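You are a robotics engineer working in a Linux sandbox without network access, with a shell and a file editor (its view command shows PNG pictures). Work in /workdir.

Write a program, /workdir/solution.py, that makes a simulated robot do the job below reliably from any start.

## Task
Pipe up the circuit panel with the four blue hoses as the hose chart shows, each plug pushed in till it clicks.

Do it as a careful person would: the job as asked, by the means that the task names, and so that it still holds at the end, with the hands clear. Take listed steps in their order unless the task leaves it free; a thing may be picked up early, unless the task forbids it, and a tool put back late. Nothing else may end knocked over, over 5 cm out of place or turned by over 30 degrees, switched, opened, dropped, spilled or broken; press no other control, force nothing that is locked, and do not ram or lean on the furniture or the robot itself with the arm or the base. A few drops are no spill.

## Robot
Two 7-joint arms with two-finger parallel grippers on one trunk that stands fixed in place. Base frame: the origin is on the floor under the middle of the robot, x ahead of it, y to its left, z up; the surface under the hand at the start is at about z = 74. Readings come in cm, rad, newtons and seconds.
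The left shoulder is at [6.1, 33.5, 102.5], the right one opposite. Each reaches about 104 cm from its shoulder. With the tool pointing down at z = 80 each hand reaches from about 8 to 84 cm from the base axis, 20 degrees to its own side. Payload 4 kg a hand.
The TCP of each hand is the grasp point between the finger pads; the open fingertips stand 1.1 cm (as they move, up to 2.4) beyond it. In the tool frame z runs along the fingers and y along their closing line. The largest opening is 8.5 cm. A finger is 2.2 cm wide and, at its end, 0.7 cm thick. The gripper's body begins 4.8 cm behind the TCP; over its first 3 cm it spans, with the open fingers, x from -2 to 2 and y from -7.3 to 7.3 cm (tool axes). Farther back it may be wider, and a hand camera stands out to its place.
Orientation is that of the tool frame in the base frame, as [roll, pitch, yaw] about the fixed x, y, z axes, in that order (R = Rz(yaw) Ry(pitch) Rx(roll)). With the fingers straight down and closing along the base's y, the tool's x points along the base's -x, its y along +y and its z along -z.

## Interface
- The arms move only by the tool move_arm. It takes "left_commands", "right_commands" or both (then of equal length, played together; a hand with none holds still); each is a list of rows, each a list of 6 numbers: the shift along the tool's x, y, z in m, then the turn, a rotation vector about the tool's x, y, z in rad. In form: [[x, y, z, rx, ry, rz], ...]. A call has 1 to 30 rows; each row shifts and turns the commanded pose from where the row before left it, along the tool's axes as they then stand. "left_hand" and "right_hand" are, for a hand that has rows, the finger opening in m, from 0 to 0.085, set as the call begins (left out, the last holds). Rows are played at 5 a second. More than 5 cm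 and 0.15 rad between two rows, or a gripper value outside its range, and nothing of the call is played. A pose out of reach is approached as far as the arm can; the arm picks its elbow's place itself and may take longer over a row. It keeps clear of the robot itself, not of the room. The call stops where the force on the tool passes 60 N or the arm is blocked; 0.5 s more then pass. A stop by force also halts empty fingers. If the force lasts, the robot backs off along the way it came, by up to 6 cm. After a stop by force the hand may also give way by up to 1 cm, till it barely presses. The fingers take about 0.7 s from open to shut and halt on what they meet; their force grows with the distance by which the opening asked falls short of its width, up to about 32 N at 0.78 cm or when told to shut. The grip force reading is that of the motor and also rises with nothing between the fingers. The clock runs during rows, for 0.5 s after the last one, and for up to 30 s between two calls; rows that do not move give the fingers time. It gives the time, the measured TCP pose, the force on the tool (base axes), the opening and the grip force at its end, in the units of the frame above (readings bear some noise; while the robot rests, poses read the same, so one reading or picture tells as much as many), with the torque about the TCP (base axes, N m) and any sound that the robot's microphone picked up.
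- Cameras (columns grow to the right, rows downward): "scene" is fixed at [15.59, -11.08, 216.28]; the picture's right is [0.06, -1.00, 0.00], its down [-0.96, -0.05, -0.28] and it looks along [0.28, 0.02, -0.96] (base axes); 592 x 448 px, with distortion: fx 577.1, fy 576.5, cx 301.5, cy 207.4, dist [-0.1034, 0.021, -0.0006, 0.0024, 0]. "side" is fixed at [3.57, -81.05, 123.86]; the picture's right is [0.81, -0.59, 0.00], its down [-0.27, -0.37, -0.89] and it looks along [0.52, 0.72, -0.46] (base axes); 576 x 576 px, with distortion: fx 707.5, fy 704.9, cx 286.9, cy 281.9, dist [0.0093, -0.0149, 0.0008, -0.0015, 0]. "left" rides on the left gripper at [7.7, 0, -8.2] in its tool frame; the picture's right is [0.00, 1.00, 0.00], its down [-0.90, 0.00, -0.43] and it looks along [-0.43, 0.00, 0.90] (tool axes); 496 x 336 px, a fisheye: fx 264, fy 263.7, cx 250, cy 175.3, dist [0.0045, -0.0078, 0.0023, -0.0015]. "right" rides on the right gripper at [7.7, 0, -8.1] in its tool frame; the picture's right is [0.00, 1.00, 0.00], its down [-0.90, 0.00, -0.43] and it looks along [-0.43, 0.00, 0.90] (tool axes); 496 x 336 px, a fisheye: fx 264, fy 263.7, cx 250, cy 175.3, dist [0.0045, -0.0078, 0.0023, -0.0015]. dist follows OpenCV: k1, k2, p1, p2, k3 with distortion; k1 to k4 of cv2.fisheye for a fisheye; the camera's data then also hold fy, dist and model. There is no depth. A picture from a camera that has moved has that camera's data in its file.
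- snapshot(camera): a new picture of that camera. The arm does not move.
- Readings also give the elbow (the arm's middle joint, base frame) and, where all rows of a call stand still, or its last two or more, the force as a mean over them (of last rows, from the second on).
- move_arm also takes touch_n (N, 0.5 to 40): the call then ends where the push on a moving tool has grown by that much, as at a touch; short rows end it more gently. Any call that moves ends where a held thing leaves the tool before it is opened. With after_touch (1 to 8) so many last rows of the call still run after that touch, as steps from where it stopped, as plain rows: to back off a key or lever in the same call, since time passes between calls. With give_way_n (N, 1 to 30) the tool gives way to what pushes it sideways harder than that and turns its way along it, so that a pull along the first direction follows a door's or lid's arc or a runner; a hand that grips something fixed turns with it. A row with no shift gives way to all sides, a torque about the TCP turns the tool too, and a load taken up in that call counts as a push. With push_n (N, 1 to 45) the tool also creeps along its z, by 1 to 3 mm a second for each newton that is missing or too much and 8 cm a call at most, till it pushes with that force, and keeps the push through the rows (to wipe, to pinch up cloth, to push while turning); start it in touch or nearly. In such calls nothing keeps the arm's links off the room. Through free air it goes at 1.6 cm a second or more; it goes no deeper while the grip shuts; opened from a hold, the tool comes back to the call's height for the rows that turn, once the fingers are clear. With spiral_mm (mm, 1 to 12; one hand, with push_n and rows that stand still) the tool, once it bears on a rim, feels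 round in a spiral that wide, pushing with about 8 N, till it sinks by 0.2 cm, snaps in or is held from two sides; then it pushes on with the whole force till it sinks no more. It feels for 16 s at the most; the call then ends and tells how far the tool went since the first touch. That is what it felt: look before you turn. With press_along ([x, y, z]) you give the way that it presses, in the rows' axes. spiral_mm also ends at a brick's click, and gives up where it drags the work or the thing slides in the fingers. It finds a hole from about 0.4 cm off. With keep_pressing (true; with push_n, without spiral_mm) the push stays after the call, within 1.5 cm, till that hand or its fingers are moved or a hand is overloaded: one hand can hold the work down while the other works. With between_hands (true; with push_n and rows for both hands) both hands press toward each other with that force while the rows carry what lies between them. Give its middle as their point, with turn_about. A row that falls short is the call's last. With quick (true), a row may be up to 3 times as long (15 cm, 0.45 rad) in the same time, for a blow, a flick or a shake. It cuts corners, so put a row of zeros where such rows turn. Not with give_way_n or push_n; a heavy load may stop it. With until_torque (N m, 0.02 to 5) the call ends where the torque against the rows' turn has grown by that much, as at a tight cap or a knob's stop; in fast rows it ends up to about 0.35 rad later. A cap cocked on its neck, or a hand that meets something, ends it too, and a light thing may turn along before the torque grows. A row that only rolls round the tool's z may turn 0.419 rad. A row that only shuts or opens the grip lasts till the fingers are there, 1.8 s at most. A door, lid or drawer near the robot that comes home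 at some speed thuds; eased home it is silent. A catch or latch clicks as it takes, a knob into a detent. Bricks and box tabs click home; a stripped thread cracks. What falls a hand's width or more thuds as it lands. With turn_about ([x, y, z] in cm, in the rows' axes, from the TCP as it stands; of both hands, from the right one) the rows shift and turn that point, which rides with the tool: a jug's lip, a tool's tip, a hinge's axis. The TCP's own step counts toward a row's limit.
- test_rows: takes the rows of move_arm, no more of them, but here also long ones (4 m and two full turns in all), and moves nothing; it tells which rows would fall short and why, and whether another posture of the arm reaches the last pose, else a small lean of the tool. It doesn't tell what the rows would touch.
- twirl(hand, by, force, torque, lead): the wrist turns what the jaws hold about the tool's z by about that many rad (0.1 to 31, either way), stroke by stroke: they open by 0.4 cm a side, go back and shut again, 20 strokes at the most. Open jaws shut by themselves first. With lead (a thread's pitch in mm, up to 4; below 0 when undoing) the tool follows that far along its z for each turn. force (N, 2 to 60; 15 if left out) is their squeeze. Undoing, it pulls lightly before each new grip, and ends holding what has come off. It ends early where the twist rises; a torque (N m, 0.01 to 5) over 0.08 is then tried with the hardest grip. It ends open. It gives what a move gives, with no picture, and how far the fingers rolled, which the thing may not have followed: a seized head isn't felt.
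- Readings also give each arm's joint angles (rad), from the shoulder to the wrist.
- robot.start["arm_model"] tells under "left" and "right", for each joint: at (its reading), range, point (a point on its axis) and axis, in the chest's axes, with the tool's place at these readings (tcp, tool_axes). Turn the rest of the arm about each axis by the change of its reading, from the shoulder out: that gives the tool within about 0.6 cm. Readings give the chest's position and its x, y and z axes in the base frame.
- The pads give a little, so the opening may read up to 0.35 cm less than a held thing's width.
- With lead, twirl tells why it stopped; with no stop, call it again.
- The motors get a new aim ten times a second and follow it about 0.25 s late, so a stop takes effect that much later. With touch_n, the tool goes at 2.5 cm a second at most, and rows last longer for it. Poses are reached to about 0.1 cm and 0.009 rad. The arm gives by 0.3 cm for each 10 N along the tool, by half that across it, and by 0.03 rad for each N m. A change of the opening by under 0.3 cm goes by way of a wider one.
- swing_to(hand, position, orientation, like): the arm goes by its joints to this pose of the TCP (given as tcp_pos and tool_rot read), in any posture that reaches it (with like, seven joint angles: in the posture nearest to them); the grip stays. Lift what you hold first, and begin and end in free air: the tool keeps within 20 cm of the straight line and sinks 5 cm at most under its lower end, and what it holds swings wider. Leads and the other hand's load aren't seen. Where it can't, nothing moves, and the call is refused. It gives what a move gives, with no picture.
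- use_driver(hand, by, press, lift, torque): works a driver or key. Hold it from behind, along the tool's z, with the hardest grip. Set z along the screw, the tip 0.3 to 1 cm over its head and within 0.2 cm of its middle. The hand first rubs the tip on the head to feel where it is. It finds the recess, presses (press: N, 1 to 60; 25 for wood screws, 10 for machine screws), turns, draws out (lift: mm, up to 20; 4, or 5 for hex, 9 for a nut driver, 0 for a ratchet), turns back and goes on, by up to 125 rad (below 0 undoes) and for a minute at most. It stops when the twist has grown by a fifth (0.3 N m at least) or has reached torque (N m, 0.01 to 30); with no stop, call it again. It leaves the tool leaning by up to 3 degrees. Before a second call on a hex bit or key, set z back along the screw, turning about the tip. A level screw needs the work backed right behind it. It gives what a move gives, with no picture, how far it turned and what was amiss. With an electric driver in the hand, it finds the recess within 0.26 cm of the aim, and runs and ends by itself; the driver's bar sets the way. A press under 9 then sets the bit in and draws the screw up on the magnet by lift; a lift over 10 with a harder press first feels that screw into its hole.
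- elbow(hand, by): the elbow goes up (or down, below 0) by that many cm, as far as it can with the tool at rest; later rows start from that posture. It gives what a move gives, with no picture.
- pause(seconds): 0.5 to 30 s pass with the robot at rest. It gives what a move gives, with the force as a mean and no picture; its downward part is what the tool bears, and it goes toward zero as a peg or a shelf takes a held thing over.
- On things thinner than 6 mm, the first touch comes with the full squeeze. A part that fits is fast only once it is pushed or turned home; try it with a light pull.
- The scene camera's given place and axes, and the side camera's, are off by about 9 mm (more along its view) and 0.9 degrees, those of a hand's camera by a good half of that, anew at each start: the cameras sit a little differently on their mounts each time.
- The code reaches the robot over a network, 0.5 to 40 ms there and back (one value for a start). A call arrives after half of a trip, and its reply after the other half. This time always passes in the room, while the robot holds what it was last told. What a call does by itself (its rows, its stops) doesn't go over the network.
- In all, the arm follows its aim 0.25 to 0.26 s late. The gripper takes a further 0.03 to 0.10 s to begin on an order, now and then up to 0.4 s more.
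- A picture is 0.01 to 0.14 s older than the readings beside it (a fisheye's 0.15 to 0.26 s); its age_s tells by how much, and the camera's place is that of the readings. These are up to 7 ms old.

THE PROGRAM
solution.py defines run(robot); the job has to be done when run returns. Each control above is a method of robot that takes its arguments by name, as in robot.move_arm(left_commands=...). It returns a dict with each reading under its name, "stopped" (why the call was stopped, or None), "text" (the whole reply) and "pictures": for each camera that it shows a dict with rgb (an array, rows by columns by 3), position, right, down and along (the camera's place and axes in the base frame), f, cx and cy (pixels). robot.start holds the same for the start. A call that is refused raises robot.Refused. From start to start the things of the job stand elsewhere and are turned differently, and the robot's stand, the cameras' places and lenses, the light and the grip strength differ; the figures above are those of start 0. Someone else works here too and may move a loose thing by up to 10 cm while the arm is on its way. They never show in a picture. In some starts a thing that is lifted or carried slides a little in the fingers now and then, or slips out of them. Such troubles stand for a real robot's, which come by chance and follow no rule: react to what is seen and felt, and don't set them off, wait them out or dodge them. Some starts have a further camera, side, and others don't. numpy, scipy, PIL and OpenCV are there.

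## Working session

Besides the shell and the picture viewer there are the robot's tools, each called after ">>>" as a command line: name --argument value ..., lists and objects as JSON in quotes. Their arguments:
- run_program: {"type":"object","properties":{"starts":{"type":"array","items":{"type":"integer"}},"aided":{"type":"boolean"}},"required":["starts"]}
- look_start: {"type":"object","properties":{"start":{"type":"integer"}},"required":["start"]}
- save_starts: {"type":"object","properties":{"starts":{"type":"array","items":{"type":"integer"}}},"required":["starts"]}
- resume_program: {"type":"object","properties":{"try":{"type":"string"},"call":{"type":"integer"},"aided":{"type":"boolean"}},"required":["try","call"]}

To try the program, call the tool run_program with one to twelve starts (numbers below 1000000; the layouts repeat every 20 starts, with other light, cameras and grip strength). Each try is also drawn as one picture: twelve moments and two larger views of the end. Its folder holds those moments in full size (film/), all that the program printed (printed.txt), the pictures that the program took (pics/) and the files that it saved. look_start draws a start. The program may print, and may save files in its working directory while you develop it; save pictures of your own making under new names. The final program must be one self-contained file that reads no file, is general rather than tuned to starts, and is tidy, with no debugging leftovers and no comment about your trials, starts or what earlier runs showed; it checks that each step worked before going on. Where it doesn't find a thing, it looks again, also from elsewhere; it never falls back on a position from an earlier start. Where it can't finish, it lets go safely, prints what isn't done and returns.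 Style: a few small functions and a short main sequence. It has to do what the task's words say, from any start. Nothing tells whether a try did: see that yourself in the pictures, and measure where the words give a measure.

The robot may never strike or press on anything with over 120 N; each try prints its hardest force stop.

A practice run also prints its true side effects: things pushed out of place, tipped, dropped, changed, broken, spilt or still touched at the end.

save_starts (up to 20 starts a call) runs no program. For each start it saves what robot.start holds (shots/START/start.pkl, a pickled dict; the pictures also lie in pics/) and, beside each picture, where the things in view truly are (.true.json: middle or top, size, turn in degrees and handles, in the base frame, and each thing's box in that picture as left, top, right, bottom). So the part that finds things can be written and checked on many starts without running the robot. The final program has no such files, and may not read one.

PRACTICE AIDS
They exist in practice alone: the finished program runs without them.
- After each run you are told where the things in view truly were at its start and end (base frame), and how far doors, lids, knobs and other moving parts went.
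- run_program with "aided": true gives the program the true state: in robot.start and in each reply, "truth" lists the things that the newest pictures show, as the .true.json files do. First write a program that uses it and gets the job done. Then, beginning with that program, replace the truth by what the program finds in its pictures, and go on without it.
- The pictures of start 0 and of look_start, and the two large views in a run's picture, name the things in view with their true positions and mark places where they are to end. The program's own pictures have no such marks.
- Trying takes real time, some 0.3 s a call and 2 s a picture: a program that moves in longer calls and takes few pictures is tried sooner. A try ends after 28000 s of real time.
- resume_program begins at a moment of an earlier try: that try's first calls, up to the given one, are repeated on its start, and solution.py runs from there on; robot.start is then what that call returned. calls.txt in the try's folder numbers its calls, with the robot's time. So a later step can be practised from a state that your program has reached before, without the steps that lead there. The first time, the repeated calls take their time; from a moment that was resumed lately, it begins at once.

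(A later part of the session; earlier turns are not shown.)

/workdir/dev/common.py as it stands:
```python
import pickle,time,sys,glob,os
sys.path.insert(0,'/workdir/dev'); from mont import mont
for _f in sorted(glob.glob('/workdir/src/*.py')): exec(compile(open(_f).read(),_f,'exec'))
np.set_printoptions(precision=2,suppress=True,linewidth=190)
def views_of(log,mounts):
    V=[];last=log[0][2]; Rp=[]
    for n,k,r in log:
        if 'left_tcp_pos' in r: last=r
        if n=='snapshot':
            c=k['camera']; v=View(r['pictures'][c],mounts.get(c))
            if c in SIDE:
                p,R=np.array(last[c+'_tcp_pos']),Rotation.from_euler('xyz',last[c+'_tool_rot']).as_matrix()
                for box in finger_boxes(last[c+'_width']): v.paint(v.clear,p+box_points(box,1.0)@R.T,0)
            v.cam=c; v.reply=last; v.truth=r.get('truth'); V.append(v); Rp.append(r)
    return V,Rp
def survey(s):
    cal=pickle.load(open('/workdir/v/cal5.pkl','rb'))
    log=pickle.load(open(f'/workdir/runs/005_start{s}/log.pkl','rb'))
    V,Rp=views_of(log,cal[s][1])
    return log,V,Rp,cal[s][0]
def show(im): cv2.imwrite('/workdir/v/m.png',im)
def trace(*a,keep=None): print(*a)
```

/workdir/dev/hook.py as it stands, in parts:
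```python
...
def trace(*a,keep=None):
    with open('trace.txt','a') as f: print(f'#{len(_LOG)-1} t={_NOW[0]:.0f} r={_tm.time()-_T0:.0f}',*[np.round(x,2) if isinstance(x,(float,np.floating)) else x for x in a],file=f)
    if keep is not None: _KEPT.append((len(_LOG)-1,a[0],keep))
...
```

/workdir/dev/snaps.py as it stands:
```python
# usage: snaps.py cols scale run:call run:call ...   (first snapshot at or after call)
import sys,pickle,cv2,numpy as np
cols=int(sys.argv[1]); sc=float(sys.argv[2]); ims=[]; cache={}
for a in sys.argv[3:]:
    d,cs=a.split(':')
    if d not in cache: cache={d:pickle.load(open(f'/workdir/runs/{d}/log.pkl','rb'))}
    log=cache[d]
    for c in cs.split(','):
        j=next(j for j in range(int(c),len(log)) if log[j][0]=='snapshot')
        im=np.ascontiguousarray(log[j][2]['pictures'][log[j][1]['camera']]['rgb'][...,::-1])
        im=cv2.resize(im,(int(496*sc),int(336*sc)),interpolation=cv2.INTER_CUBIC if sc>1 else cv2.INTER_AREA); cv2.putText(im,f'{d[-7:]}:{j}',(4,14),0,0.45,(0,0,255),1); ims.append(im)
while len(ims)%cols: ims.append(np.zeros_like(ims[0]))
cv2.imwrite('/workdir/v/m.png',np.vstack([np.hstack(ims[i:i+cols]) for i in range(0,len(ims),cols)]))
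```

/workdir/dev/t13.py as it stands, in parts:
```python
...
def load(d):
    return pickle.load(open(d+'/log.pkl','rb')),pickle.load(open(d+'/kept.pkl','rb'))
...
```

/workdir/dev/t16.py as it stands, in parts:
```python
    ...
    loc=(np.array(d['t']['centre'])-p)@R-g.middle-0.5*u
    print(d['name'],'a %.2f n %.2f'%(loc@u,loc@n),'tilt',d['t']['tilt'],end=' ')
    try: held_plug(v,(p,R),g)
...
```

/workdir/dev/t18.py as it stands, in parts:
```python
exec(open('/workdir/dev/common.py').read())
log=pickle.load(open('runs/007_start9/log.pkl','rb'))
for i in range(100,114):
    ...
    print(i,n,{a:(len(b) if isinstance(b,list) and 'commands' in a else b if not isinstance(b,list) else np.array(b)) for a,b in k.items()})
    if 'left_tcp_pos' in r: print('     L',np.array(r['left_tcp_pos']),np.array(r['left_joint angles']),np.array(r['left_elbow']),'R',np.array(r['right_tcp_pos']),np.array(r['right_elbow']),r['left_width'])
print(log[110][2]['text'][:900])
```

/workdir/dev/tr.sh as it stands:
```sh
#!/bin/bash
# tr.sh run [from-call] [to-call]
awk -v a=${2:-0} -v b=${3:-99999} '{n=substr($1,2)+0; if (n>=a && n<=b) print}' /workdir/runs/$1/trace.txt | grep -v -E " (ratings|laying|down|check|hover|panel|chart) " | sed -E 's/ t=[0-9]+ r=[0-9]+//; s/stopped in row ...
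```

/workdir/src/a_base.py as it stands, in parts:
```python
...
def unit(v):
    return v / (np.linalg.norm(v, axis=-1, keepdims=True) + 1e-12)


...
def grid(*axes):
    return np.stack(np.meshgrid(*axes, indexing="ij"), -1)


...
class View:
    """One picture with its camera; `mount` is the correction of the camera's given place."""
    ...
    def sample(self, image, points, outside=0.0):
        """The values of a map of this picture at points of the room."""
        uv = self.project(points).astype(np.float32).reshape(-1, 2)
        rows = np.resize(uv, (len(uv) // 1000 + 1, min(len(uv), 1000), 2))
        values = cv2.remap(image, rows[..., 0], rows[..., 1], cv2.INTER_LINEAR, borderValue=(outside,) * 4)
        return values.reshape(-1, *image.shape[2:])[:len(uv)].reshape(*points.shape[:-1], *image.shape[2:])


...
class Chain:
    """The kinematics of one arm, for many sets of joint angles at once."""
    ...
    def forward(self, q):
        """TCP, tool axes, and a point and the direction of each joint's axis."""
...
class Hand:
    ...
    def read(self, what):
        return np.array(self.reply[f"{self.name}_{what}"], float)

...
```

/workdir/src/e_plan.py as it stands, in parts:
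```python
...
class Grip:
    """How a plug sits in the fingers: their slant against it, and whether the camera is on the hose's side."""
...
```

```bash
cd /workdir && cat > dev/t20.py <<'EOF'
exec(open('/workdir/dev/common.py').read())
log=pickle.load(open('runs/007_start9/log.pkl','rb'))
g=Grip(38); u=g.tip_way; nn=np.cross(u,[0,1,0])
for i in list(range(54,92)):
    n,k,r=log[i]
    if 'left_tcp_pos' in r: last=r
    if n=='snapshot' and k['camera']=='left':
        p=np.array(last['left_tcp_pos']); R=Rotation.from_euler('xyz',last['left_tool_rot']).as_matrix()
        T=[t for t in r['truth'] if 'plug' in t['name']]; t=min(T,key=lambda t:np.linalg.norm(np.array(t['centre'])-p))
        loc=(np.array(t['centre'])-p)@R-g.middle-0.5*u
        print(i,'a %.2f n %.2f'%(loc@u,loc@nn),t['tilt'],t['centre'],last['left_width'])
    if 'push_n' in k: print(i,r['text'][-420:].replace('\n',' | '))
for i in (107,108,109,110): print(i,log[i][2]['time_s'],log[i][2]['left_ft_force'],log[i][2]['stopped'])
print([ (t['name'],t['centre']) for t in log[105][2]['truth']])
EOF
python dev/t20.py; python dev/snaps.py 3 1 007_start9:58,60,63,68,95,101; ls runs/007_start9/film
```

```text
00_0s.png
01_48s.png
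02_96s.png
03_157s.png
04_261s.png
05_377s.png
06_596s.png
07_828s.png
08_1020s.png
09_1193s.png
10_1358s.png
11_1586s.pngTraceback (most recent call last):
  File "/workdir/dev/t20.py", line 8, in <module>
    p=np.array(last['left_tcp_pos']); R=Rotation.from_euler('xyz',last['left_tool_rot']).as_matrix()
               ^^^^
NameError: name 'last' is not defined. Did you mean: 'list'?
```

View /workdir/v/m.png

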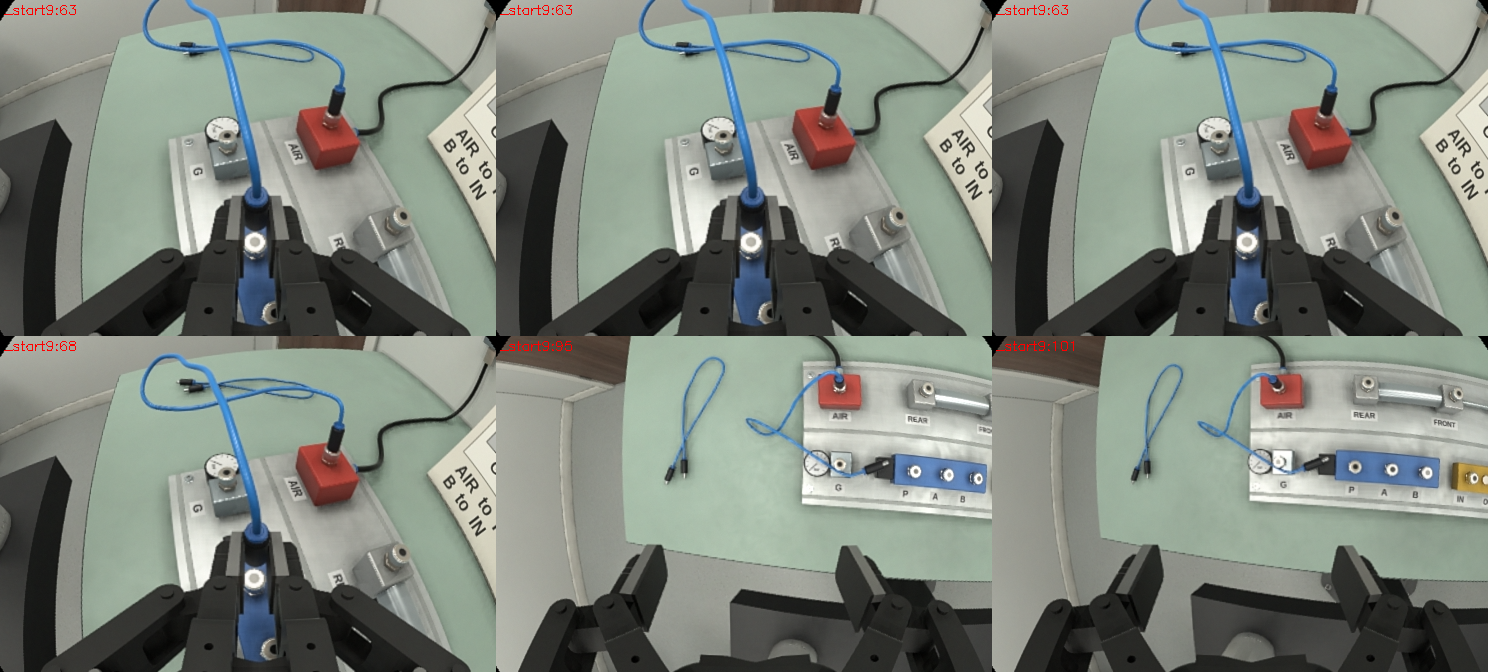

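```bash
cd /workdir && sed -i 's/^for i in list(range(54,92))/last=log[53][2] if "left_tcp_pos" in log[53][2] else log[52][2]\nfor i in list(range(54,92))/' dev/t20.py && python dev/t20.py; dev/tr.sh 007_start9 28 64
```

```text
54 a 16.55 n -15.73 90 [41.0, 55.1, 74.6] 8.52
57 a 3.71 n -8.45 89 [54.2, 55.9, 75.0] 2.42
63 a -0.23 n 0.31 2 [42.0, 18.0, 85.1] 1.25
65 019, 1.7, -0.07, 1.401, 0.093] | right_elbow: [10.04, -32.49, 144.33] | left joints allow a turn about the tool's z of: [6.109, -1.92] | the left tool went since the first touch: [0.03, -0.11, -0.47] | chest position: [0.02, -0.01, 102.48] | chest axes: [[1.0, 0.0, 0.0], [0.0, 1.0, 0.0], [0.0, 0.0, 1.0]] | stopped in row 2 (left hand): it sank and bears again, or is held from two sides; the commanded pose is now the measured one
68 a -0.15 n 0.39 2 [42.0, 17.9, 85.1] 1.18
75 019, 1.7, -0.07, 1.401, 0.093] | right_elbow: [10.25, -32.39, 144.18] | left joints allow a turn about the tool's z of: [6.109, -1.92] | the left tool went since the first touch: [0.05, -0.15, -0.48] | chest position: [0.02, -0.01, 102.48] | chest axes: [[1.0, 0.0, 0.0], [0.0, 1.0, 0.0], [0.0, 0.0, 1.0]] | stopped in row 2 (left hand): it sank and bears again, or is held from two sides; the commanded pose is now the measured one
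78 a -0.21 n 0.29 1 [42.0, 18.1, 85.1] 1.18
85 018, 1.7, -0.07, 1.401, 0.093] | right_elbow: [10.43, -32.48, 144.26] | left joints allow a turn about the tool's z of: [6.109, -1.92] | the left tool went since the first touch: [-0.02, -0.1, -0.47] | chest position: [0.02, -0.01, 102.48] | chest axes: [[1.0, 0.0, 0.0], [0.0, 1.0, 0.0], [0.0, 0.0, 1.0]] | stopped in row 2 (left hand): it sank and bears again, or is held from two sides; the commanded pose is now the measured one
107 273.5 [0.5, 0.0, -0.7] None
108 275.0 [0.1, 0.1, 0.0] None
109 276.4 [0.5, 0.0, 1.1] None
110 278.1 [20.3, -1.5, 11.3] stopped in row 1 (left hand): the force on the tool passed its limit at 981 N (the readings are from after the stop); the commanded pose is now the measured one
[('air hose', [52.3, 53.2, 74.4]), ('hose plug', [39.7, 58.5, 74.6]), ('hose plug', [41.0, 55.1, 74.6]), ('air hose', [47.2, 35.0, 79.2]), ('hose plug', [52.8, 28.5, 81.4]), ('hose plug', [42.3, 23.4, 78.7]), ('air hose', [53.3, -25.0, 74.3]), ('hose plug', [43.4, -16.4, 74.6]), ('hose plug', [41.0, -20.5, 74.6]), ('air hose', [42.7, -13.5, 75.2]), ('hose plug', [30.4, -17.9, 74.6]), ('hose plug', [33.1, -21.9, 74.6]), ('orange t-shirt', [50.2, -65.9, 78.0]), ('shirt basket', [50.0, -65.5, 76.5])]
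#29 survey left 0 [-5,38.7,0.7,161.7,0] [-6.7,28.5,0.7,191.9,0] [-7.6,32.5,0.7,196.8,0] [-4.8,42.1,0.7,164.7,0] [2,-29.7,0.7,150.6,0] [-11.2,-30.7,0.7,217.1,0]
#29 lift 0.66 [ -7.58 32.53 0.65 196.79 0. ] 38
#43 held [-0.03 3.09] 0.9
#45 pushed [ 0.12 -0.18 -0.44] ['heard: snap'] 8.2 [-0.5 -0.5 0.4]
#54 survey left 1 [-0.7,41.9,0.7,181.9,0] [-2,45.2,0.7,152.9,0] [11.9,42.4,0.7,58.9,0]AIR
#54 second P 3.04 255.0 30
#63 held [ 0.34 -1.22] 0.88
```

```bash
cd /workdir && cat > dev/t21.py <<'EOF'
exec(open('/workdir/dev/common.py').read())
S=pickle.load(open('v/swings.pkl','rb'))
def metrics(o):
    ch=Chain(o['start'],o['hand']); t=np.linspace(0,1,21)[:,None]; q=o['q0']+t*(o['q1']-o['q0'])
    tcp,tool,pts,ax=ch.forward(q); a,b=tcp[0],tcp[-1]
    u=unit(b-a); s=np.clip((tcp-a)@u,0,np.linalg.norm(b-a)); dev=np.linalg.norm(tcp-a-s[:,None]*u,axis=1).max()
    sink=min(a[2],b[2])-tcp[:,2].min()
    return dev,sink,np.abs(o['q1']-o['q0']).max(),tcp,pts,ch
seen=set()
for o in S:
    if o['ok']: continue
    dev,sink,dq,tcp,pts,ch=metrics(o)
    print(o['run'][2:],o['i'],o['hand'][0],'dev %.0f sink %.0f dq %.1f'%(dev,sink,dq),np.round(o['q0'],1),np.round(o['q1'],1),np.round(tcp[-1]),np.round(pts[-1,3]))
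M=np.array([metrics(o)[:3] for o in S if o['ok']]); print(np.percentile(M,[50,90,99,100],axis=0))
print(np.percentile([np.abs(o['got']-o['q1']).max() for o in S if o['ok']],[50,90,99,100]))
EOF
python dev/t21.py
```

```text
6_start0 6 l dev 13 sink 9 dq 1.7 [ 0.7  0.8  0.1  1.  -0.1  1.3  1.5] [ 1.9  0.9  1.5  2.3 -1.9  0.7  1.9] [41. -0. 91.] [ -3.   2. 129.]
6_start1 6 l dev 24 sink 6 dq 1.9 [0.8 1.1 0.1 0.5 0.  1.9 1.3] [ 2.1  0.7  1.4  2.4 -1.9  0.3  1.9] [36. -1. 91.] [ -6.   9. 135.]
6_start1 7 l dev 19 sink 11 dq 1.9 [0.8 1.1 0.1 0.5 0.  1.9 1.3] [ 2.1  0.9  1.6  2.4 -1.7  0.6  1.7] [36. -1. 91.] [-10.   4. 128.]
6_start9 131 r dev 16 sink 3 dq 1.6 [ 0.8  0.8  0.1  1.  -0.2  1.4  1.4] [ 2.   0.6  1.1  2.2 -1.8  0.2  1.7] [37.  7. 91.] [ -2.  -9. 136.]
6_start9 132 r dev 14 sink 6 dq 1.5 [ 0.8  0.8  0.1  1.  -0.2  1.4  1.4] [ 2.   0.8  1.3  2.2 -1.7  0.4  1.6] [37.  7. 91.] [ -6.  -6. 133.]
6_start9 133 r dev 13 sink 10 dq 1.5 [ 0.8  0.8  0.1  1.  -0.2  1.4  1.4] [ 2.1  0.9  1.5  2.2 -1.7  0.6  1.5] [37.  7. 91.] [-10.  -3. 127.]
6_start9 134 r dev 13 sink 9 dq 1.8 [ 0.8  0.8  0.1  1.  -0.2  1.4  1.4] [ 1.9  0.9  1.6  2.4 -2.   0.9  1.9] [37.  3. 91.] [ -4.  -2. 129.]
6_start9 262 r dev 2 sink 1 dq 1.5 [1.4 0.9 0.6 0.8 0.3 1.9 1.2] [ 1.8  0.9  1.6  1.3 -0.5  1.6 -0.3] [ 37.   2. 105.] [ -0.  -0. 128.]
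7_start0 15 l dev 15 sink 5 dq 1.8 [ 0.7  0.8  0.1  1.  -0.2  1.4  1.5] [ 1.8  0.7  1.3  2.3 -1.9  0.5  2.1] [42. -0. 91.] [ -0.   6. 134.]
7_start0 16 l dev 13 sink 9 dq 1.7 [ 0.7  0.8  0.1  1.  -0.2  1.4  1.5] [ 1.9  0.9  1.5  2.3 -1.8  0.7  1.9] [42. -0. 91.] [ -3.   1. 129.]
7_start0 37 l dev 4 sink 3 dq 2.7 [ 0.6  0.1  0.2  1.3  0.2  1.4 -0.6] [-1.4  0.2 -2.5  1.6  0.5  1.8 -1.8] [ 28.  20. 119.] [  5.  39. 144.]
7_start0 120 l dev 2 sink 0 dq 2.8 [ 0.3  0.4  0.4  0.9  0.2  1.9 -1.7] [-1.3  0.  -2.3  1.5  0.4  1.8 -1.8] [ 28.  15. 119.] [  5.  34. 145.]
7_start0 141 l dev 2 sink 1 dq 2.8 [-0.3  0.1 -0.2  1.3 -0.3  1.5  1. ] [-1.3  0.  -2.3  1.5  0.4  1.8 -1.8] [ 28.  15. 119.] [  5.  34. 145.]
7_start0 162 l dev 4 sink 3 dq 2.5 [ 0.  -0.2  0.2  1.6 -0.1  1.4  0.3] [-1.3  0.  -2.3  1.5  0.4  1.8 -1.8] [ 28.  15. 119.] [  5.  34. 145.]
7_start0 200 l dev 1 sink 0 dq 3.3 [-0.4  0.3 -0.3  1.1 -0.3  1.7  1.5] [-1.3  0.  -2.3  1.5  0.4  1.8 -1.8] [ 28.  15. 119.] [  5.  34. 145.]
7_start0 221 l dev 2 sink 1 dq 2.4 [ 0.6 -0.2  0.   1.6  0.4  1.6 -1.2] [-1.3  0.  -2.3  1.5  0.4  1.8 -1.8] [ 28.  15. 119.] [  5.  34. 145.]
7_start1 15 l dev 23 sink 6 dq 2.0 [0.8 1.  0.1 0.5 0.  1.8 1.3] [ 2.   0.7  1.4  2.4 -2.   0.4  2. ] [37. -0. 91.] [ -5.   9. 135.]
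7_start1 16 l dev 19 sink 11 dq 1.9 [0.8 1.  0.1 0.5 0.  1.8 1.3] [ 2.1  0.9  1.6  2.4 -1.8  0.7  1.8] [37. -0. 91.] [ -9.   3. 128.]
7_start1 17 l dev 16 sink 15 dq 1.9 [0.8 1.  0.1 0.5 0.  1.8 1.3] [ 2.   1.3  1.9  2.4 -1.7  1.2  1.7] [37. -0. 91.] [-10.  -4. 114.]
7_start1 83 l dev 4 sink 2 dq 2.1 [ 0.1  0.  -0.2  1.4  0.1  1.4 -0.2] [-1.   0.1 -2.3  1.5  0.4  1.8 -2. ] [ 23.  15. 119.] [  7.  37. 144.]
7_start1 172 l dev 7 sink 5 dq 3.6 [ 1.2  0.3  1.4  1.2  0.   1.9 -1.6] [-1.   0.1 -2.3  1.5  0.4  1.8 -2. ] [ 23.  15. 119.] [  7.  37. 144.]
7_start1 210 l dev 5 sink 3 dq 2.4 [ 0.3 -0.2  0.1  1.5 -0.   1.4  0.1] [-1.   0.1 -2.3  1.5  0.4  1.8 -2. ] [ 23.  15. 119.] [  7.  37. 144.]
7_start1 231 l dev 2 sink 1 dq 4.1 [ 1.7 -0.2  1.6  1.4 -0.1  2.   2. ] [-1.   0.1 -2.3  1.5  0.4  1.8 -2. ] [ 23.  15. 119.] [  7.  37. 144.]
7_start1 242 l dev 9 sink 0 dq 1.8 [ 3.1 -0.7  1.8  1.2  0.3  2.1  1.8] [ 1.8  1.1  2.   1.7 -0.7  1.6  0.2] [ 37.  10. 105.] [ -1.  -3. 123.]
7_start1 243 l dev 6 sink 0 dq 2.0 [ 3.1 -0.7  1.8  1.2  0.3  2.1  1.8] [ 1.9  0.8  1.7  1.7 -0.4  1.4 -0.2] [ 37.  10. 105.] [ -2.   5. 133.]
7_start1 265 r dev 8 sink 7 dq 2.2 [ 0.2 -0.2  0.1  1.6  0.2  1.4 -0.4] [-2.   0.4 -2.1  1.5  0.1  1.8 -1.7] [ 29. -38. 119.] [ -2. -47. 141.]
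7_start16 90 l dev 7 sink 3 dq 2.7 [-0.1  0.1 -0.1  1.3  0.   1.3  0. ] [-1.5  0.2 -2.7  1.6  0.4  1.8 -1.9] [ 23.  20. 119.] [  5.  41. 144.]
7_start16 183 r dev 7 sink 6 dq 2.6 [-0.1 -0.1  0.1  1.5 -0.3  1.5  1. ] [-1.9  0.4 -2.2  1.5  0.1  1.8 -1.6] [ 27. -33. 119.] [ -0. -48. 141.]
7_start19 35 l dev 3 sink 2 dq 2.0 [-0.1 -0.1  0.   1.5  0.1  1.4 -0.2] [-1.9  0.1 -2.   1.5  0.5  1.7 -1.6] [ 34.  46. 119.] [  3.  38. 144.]
7_start19 199 r dev 6 sink 5 dq 3.1 [ 1.1 -0.1  0.4  1.5  0.4  1.6 -1.1] [-1.6  0.3 -2.7  1.7  0.5  1.8 -1.8] [ 25. -25. 119.] [  4. -44. 143.]
7_start19 237 r dev 6 sink 4 dq 3.1 [ 0.9  0.   0.5  1.4  0.3  1.5 -0.8] [-1.5  0.2 -2.6  1.6  0.5  1.8 -1.8] [ 26. -22. 119.] [  5. -42. 144.]
7_start9 6 r dev 16 sink 3 dq 1.7 [ 0.8  0.8  0.1  1.  -0.2  1.3  1.5] [ 2.   0.6  1.2  2.3 -1.9  0.2  1.8] [36.  5. 91.] [ -3. -10. 136.]
7_start9 7 r dev 12 sink 10 dq 1.5 [ 0.8  0.8  0.1  1.  -0.2  1.3  1.5] [ 2.1  0.9  1.5  2.3 -1.7  0.6  1.6] [36.  5. 91.] [-10.  -3. 127.]
7_start9 8 r dev 15 sink 15 dq 1.8 [ 0.8  0.8  0.1  1.  -0.2  1.3  1.5] [ 2.1  1.3  1.9  2.3 -1.7  1.1  1.4] [36.  5. 91.] [-12.   4. 112.]
7_start9 376 r dev 5 sink 4 dq 2.4 [ 0.3 -0.  -0.2  1.5  0.1  1.4 -0.2] [-1.5  0.2 -2.7  1.6  0.4  1.8 -1.9] [ 24. -19. 119.] [  5. -40. 144.]
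7_start9 397 r dev 4 sink 2 dq 2.5 [ 0.2  0.1 -0.1  1.3  0.2  1.4 -0.5] [-1.5  0.2 -2.7  1.6  0.4  1.8 -1.9] [ 24. -19. 119.] [  5. -40. 144.]
7_start9 435 r dev 5 sink 4 dq 2.7 [ 0.6 -0.3 -0.   1.6  0.3  1.6 -1.1] [-1.5  0.2 -2.7  1.6  0.4  1.8 -1.9] [ 24. -19. 119.] [  5. -40. 144.]
[[ 4.3   1.06  1.77]
 [ 8.54  5.09  2.67]
 [17.64  8.4   3.17]
 [72.15 16.14  4.38]]
[0.02 0.07 0.29 1.38]
```

```bash
cd /workdir && cat > dev/t22.py <<'EOF'
import re,sys,glob
for d in sorted(glob.glob(sys.argv[1])):
    L=open(d+'/trace.txt').read().splitlines(); lay=[]; state=None
    for l in L:
        w=l.split()
        if w[3]=='lift': lay=[]; state='lay'
        elif w[3]=='laying':
            m=re.search(r'laying (\w+) \[(.*?)\] (\S+) (\S+) (\S+)',l); lay.append((float(m[4]),m[1],[round(float(x)) for x in m[2].split()],m[5]))
        elif w[3]=='TROUBLE': state=None
        elif w[3]=='pushed' and state=='lay' and lay and 'snap' in l: state='laid'
        elif w[3]=='survey' and state=='laid':
            c,port,spot,yaw=min(lay); got=[x for x in re.findall(r'(\[[^\]]*\])([A-Z]+)',l) if x[1]==port]
            print(d[5:],w[0],port,'spot',spot[:2],spot[3],'hand',yaw,'->',got[0][0] if got else None); state=None
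EOF
python dev/t22.py 'runs/007*'; for s in 0 1 9 16 19; do echo $s; grep -o "TROUBLE.*" runs/007_start$s/trace.txt | sort | uniq -c; done; grep -h " held " runs/007*/trace.txt | awk '{$1=$2=$3=$4="";print}' | tr '\n' ';'
```

```text
007_start0 #91 AIR spot [-3, 39] 120 hand 240.0 -> [1.1, 37.9, 0.7, 139.9, 0.0]
007_start0 #283 IN spot [-3, -43] 264 hand 105.0 -> [2.7, -40.2, 0.7, 298.2, 0.0]
007_start0 #329 FRONT spot [12, -40] 272 hand 120.0 -> [4.5, -35.3, 0.7, 242.8, 0.0]
007_start1 #54 AIR spot [1, 40] 112 hand 240.0 -> [-3.8, 41.1, 0.7, 137.7, 0.0]
007_start1 #336 IN spot [-13, -36] 240 hand 90.0 -> None
007_start1 #525 FRONT spot [12, -40] 272 hand 120.0 -> [17.7, -27.8, 0.7, 124.1, 0.0]
007_start16 #51 AIR spot [12, 45] 88 hand 240.0 -> [6.2, 41.5, 0.7, 120.2, 0.0]
007_start16 #237 IN spot [-13, -36] 240 hand 105.0 -> [-11.0, -37.9, 0.7, 225.9, 0.0]
007_start16 #282 FRONT spot [4, -39] 256 hand 120.0 -> [9.5, -32.1, 0.7, 272.4, -14.7]
007_start19 #89 AIR spot [-1, 43] 112 hand 255.0 -> [-2.7, 34.2, 0.7, 125.3, 0.0]
007_start19 #135 A spot [-14, 23] 120 hand 255.0 -> None
007_start19 #366 OUT spot [12, -43] 296 hand 135.0 -> [14.6, -43.7, 0.7, 234.5, 0.0]
007_start9 #54 AIR spot [12, 42] 88 hand 270.0 -> [11.9, 42.4, 0.7, 58.9, 0.0]
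007_start9 #472 IN spot [-13, -36] 240 hand 315.0 -> [-13.5, -33.9, 0.7, 329.4, 0.0]
0
      4 TROUBLE no plug is in sight
      6 TROUBLE the arm does not get there
1
      4 TROUBLE no plug is in sight
      5 TROUBLE the arm does not get there
      1 TROUBLE the hose cannot be taken where it lies
      1 TROUBLE the plug sits askew in the fingers
      1 TROUBLE the plug was lost or caught on the way
9
     13 TROUBLE no plug is in sight
      3 TROUBLE the arm does not get there
      3 TROUBLE the fingers did not close on the plug alone
      1 TROUBLE the plug does not click
16
      9 TROUBLE no plug is in sight
      2 TROUBLE the arm does not get there
19
      9 TROUBLE no plug is in sight
      3 TROUBLE the arm does not get there
      4 TROUBLE the hose cannot be taken where it lies
    [0.06 0.25] 0.87;    [0. 0.03] 0.79;    [-0.04 1.3 ] 0.94;    [-0.19 1.19] 0.88;    [-0.08 1.67] 0.84;    [-0.05 1.17] 0.84;    [ 0.21 -0.04] 0.9;    [0.07 0.59] 0.85;    [0.01 0.52] 0.89;    [-0.09 -0.23] 0.82;    move_arm stopped in row 17 (right hand): the held thing left the tool; the commanded pose is now the measured one ['heard: thud'];    [ 0.17 29. ] 0.71;    [0.14 0.84] 0.86;    [0. 0.35] 0.88;    [0.03 0.32] 0.87;    [-0.01 0.01] 0.83;    [-0.12 4.4 ] 0.93;    [0. 1.42] 0.73;    [-0.28 -8.07] 0.89;    [ 0.19 -0.18] 0.82;    [0.13 1.67] 0.85;    [-0.03 -0.6 ] 0.71;    [0.12 0.3 ] 0.72;    [0.09 1.14] 0.84;    [ 0.03 -0.38] 0.9;    [-0.03 3.09] 0.9;    [ 0.34 -1.22] 0.88;    [ 0.35 -1.05] 0.9;    [ 0.34 -0.77] 0.89;    [ 0.31 -7.92] 0.95;    move_arm stopped in row 10 (right hand): the held thing left the tool; the commanded pose is now the measured one [];    [-0.08 -0.08] 0.79;
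```

```bash
cd /workdir && cat > solution.py <<'EOF'
import numpy as np
def run(robot):
    s=robot.start
    print(s['time_s'],s['left_tcp_pos'],s['left_width'])
    r=robot.move_arm(left_commands=[[0]*6],left_hand=0.0)
    print(r['time_s'],r['left_tcp_pos'],r['right_tcp_pos'],r['left_width'],r['stopped'])
EOF
```

```text
(no output)
```

>>> resume_program --try "007_start9" --call 109 --aided true

```text
start 9: the program ran to its end; ended at 302 s after 1 calls; force stops 0; side effects: hose is still touched; picture: runs/008_start9/film.png
truly, at the start (base frame, cm): air hose middle [49.2, 50.2, 74.3]; hose plug middle [37.0, 55.4, 74.6], turned -105.0 degrees; hose plug middle [36.7, 52.1, 74.7], turned -109.0 degrees; air hose middle [47.1, 46.6, 74.3]; hose plug middle [34.1, 45.6, 74.6], turned -74.0 degrees; hose plug middle [35.0, 41.6, 74.6], turned -79.0 degrees; air hose middle [53.3, -25.0, 74.3]; hose plug middle [43.4, -16.4, 74.6], turned -120.0 degrees; hose plug middle [41.0, -20.5, 74.6], turned -120.0 degrees; air hose middle [42.7, -13.5, 75.2]; hose plug middle [30.4, -17.9, 74.6], turned -56.0 degrees; hose plug middle [33.1, -21.9, 74.6], turned -56.0 degrees; hose chart middle [78.7, 6.2, 87.3], turned -92.0 degrees
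truly, at the end (base frame, cm): air hose middle [54.0, 54.0, 74.4]; hose plug middle [40.0, 57.7, 74.6], turned 67.0 degrees; hose plug middle [44.1, 53.6, 74.7], turned 111.0 degrees; air hose middle [52.0, 35.8, 78.7]; hose plug middle [52.8, 28.5, 81.4], turned -20.0 degrees; hose plug middle [47.4, 24.8, 76.0], turned -164.0 degrees; air hose middle [53.3, -24.5, 74.3]; hose plug middle [44.6, -13.9, 74.6], turned -130.0 degrees; hose plug middle [40.9, -20.4, 74.6], turned -121.0 degrees; air hose middle [39.6, 54.5, 128.4]; hose plug middle [38.0, 54.8, 106.8], turned -26.0 degrees; hose plug middle [45.5, 50.0, 130.9], turned -61.0 degrees; orange t-shirt middle [50.2, -65.9, 78.0]; shirt basket middle [50.0, -65.5, 76.5], turned -90.0 degrees
truly, parts that move: light switch rocker turns from -7 (shut) to 7 (open) degrees: 7 at the start, 7 to 7 on the way, 7 at the end
301.3 [40.82, 52.25, 142.87] 0.28
302.1 [40.82, 52.25, 142.87] [34.0, -52.02, 108.0] 0.28 None
```

```bash
cd /workdir && grep -n -E " 27[3-9]\.| 28[0-9]\." runs/007_start9/calls.txt | cut -c1-200 | head; sed -n 1,4p runs/007_start9/calls.txt | cut -c1-200; sed -n 105,111p runs/007_start9/calls.txt | cut -c1-160
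```

```text
104:104 273.5 s move_arm
105:105 275.0 s move_arm
106:106 276.4 s move_arm
107:107 278.1 s move_arm
108:108 278.9 s move_arm
109:109 279.7 s move_arm
110:110 280.6 s move_arm
111:111 286.9 s move_arm
112:112 289.3 s move_arm
1 4.0 s swing_to
2 6.1 s swing_to
3 6.1 s snapshot
4 9.5 s swing_to
105 275.0 s move_arm
106 276.4 s move_arm
107 278.1 s move_arm
108 278.9 s move_arm
109 279.7 s move_arm
110 280.6 s move_arm
111 286.9 s move_arm
```

```bash
cd /workdir && cat > dev/t23.py <<'EOF'
exec(open('/workdir/dev/common.py').read())
log=pickle.load(open('runs/007_start9/log.pkl','rb'))
ims=[]
for i in (3,5,10):
    j=next(j for j in range(i,40) if log[j][0]=='snapshot'); v=View(log[j][2]['pictures'][log[j][1]['camera']])
    pts=grid(np.arange(62,24,-0.08),np.arange(0,-36,-0.08),[74.4])[:,:,0]
    im=v.sample(v.rgb,pts)[...,::-1].copy(); cv2.circle(im,(int(16.5/0.08),int((62-43.75)/0.08)),22,(0,0,255),1); ims.append(im)
show(np.hstack(ims))
EOF
python dev/t23.py
```

```text
(no output)
```

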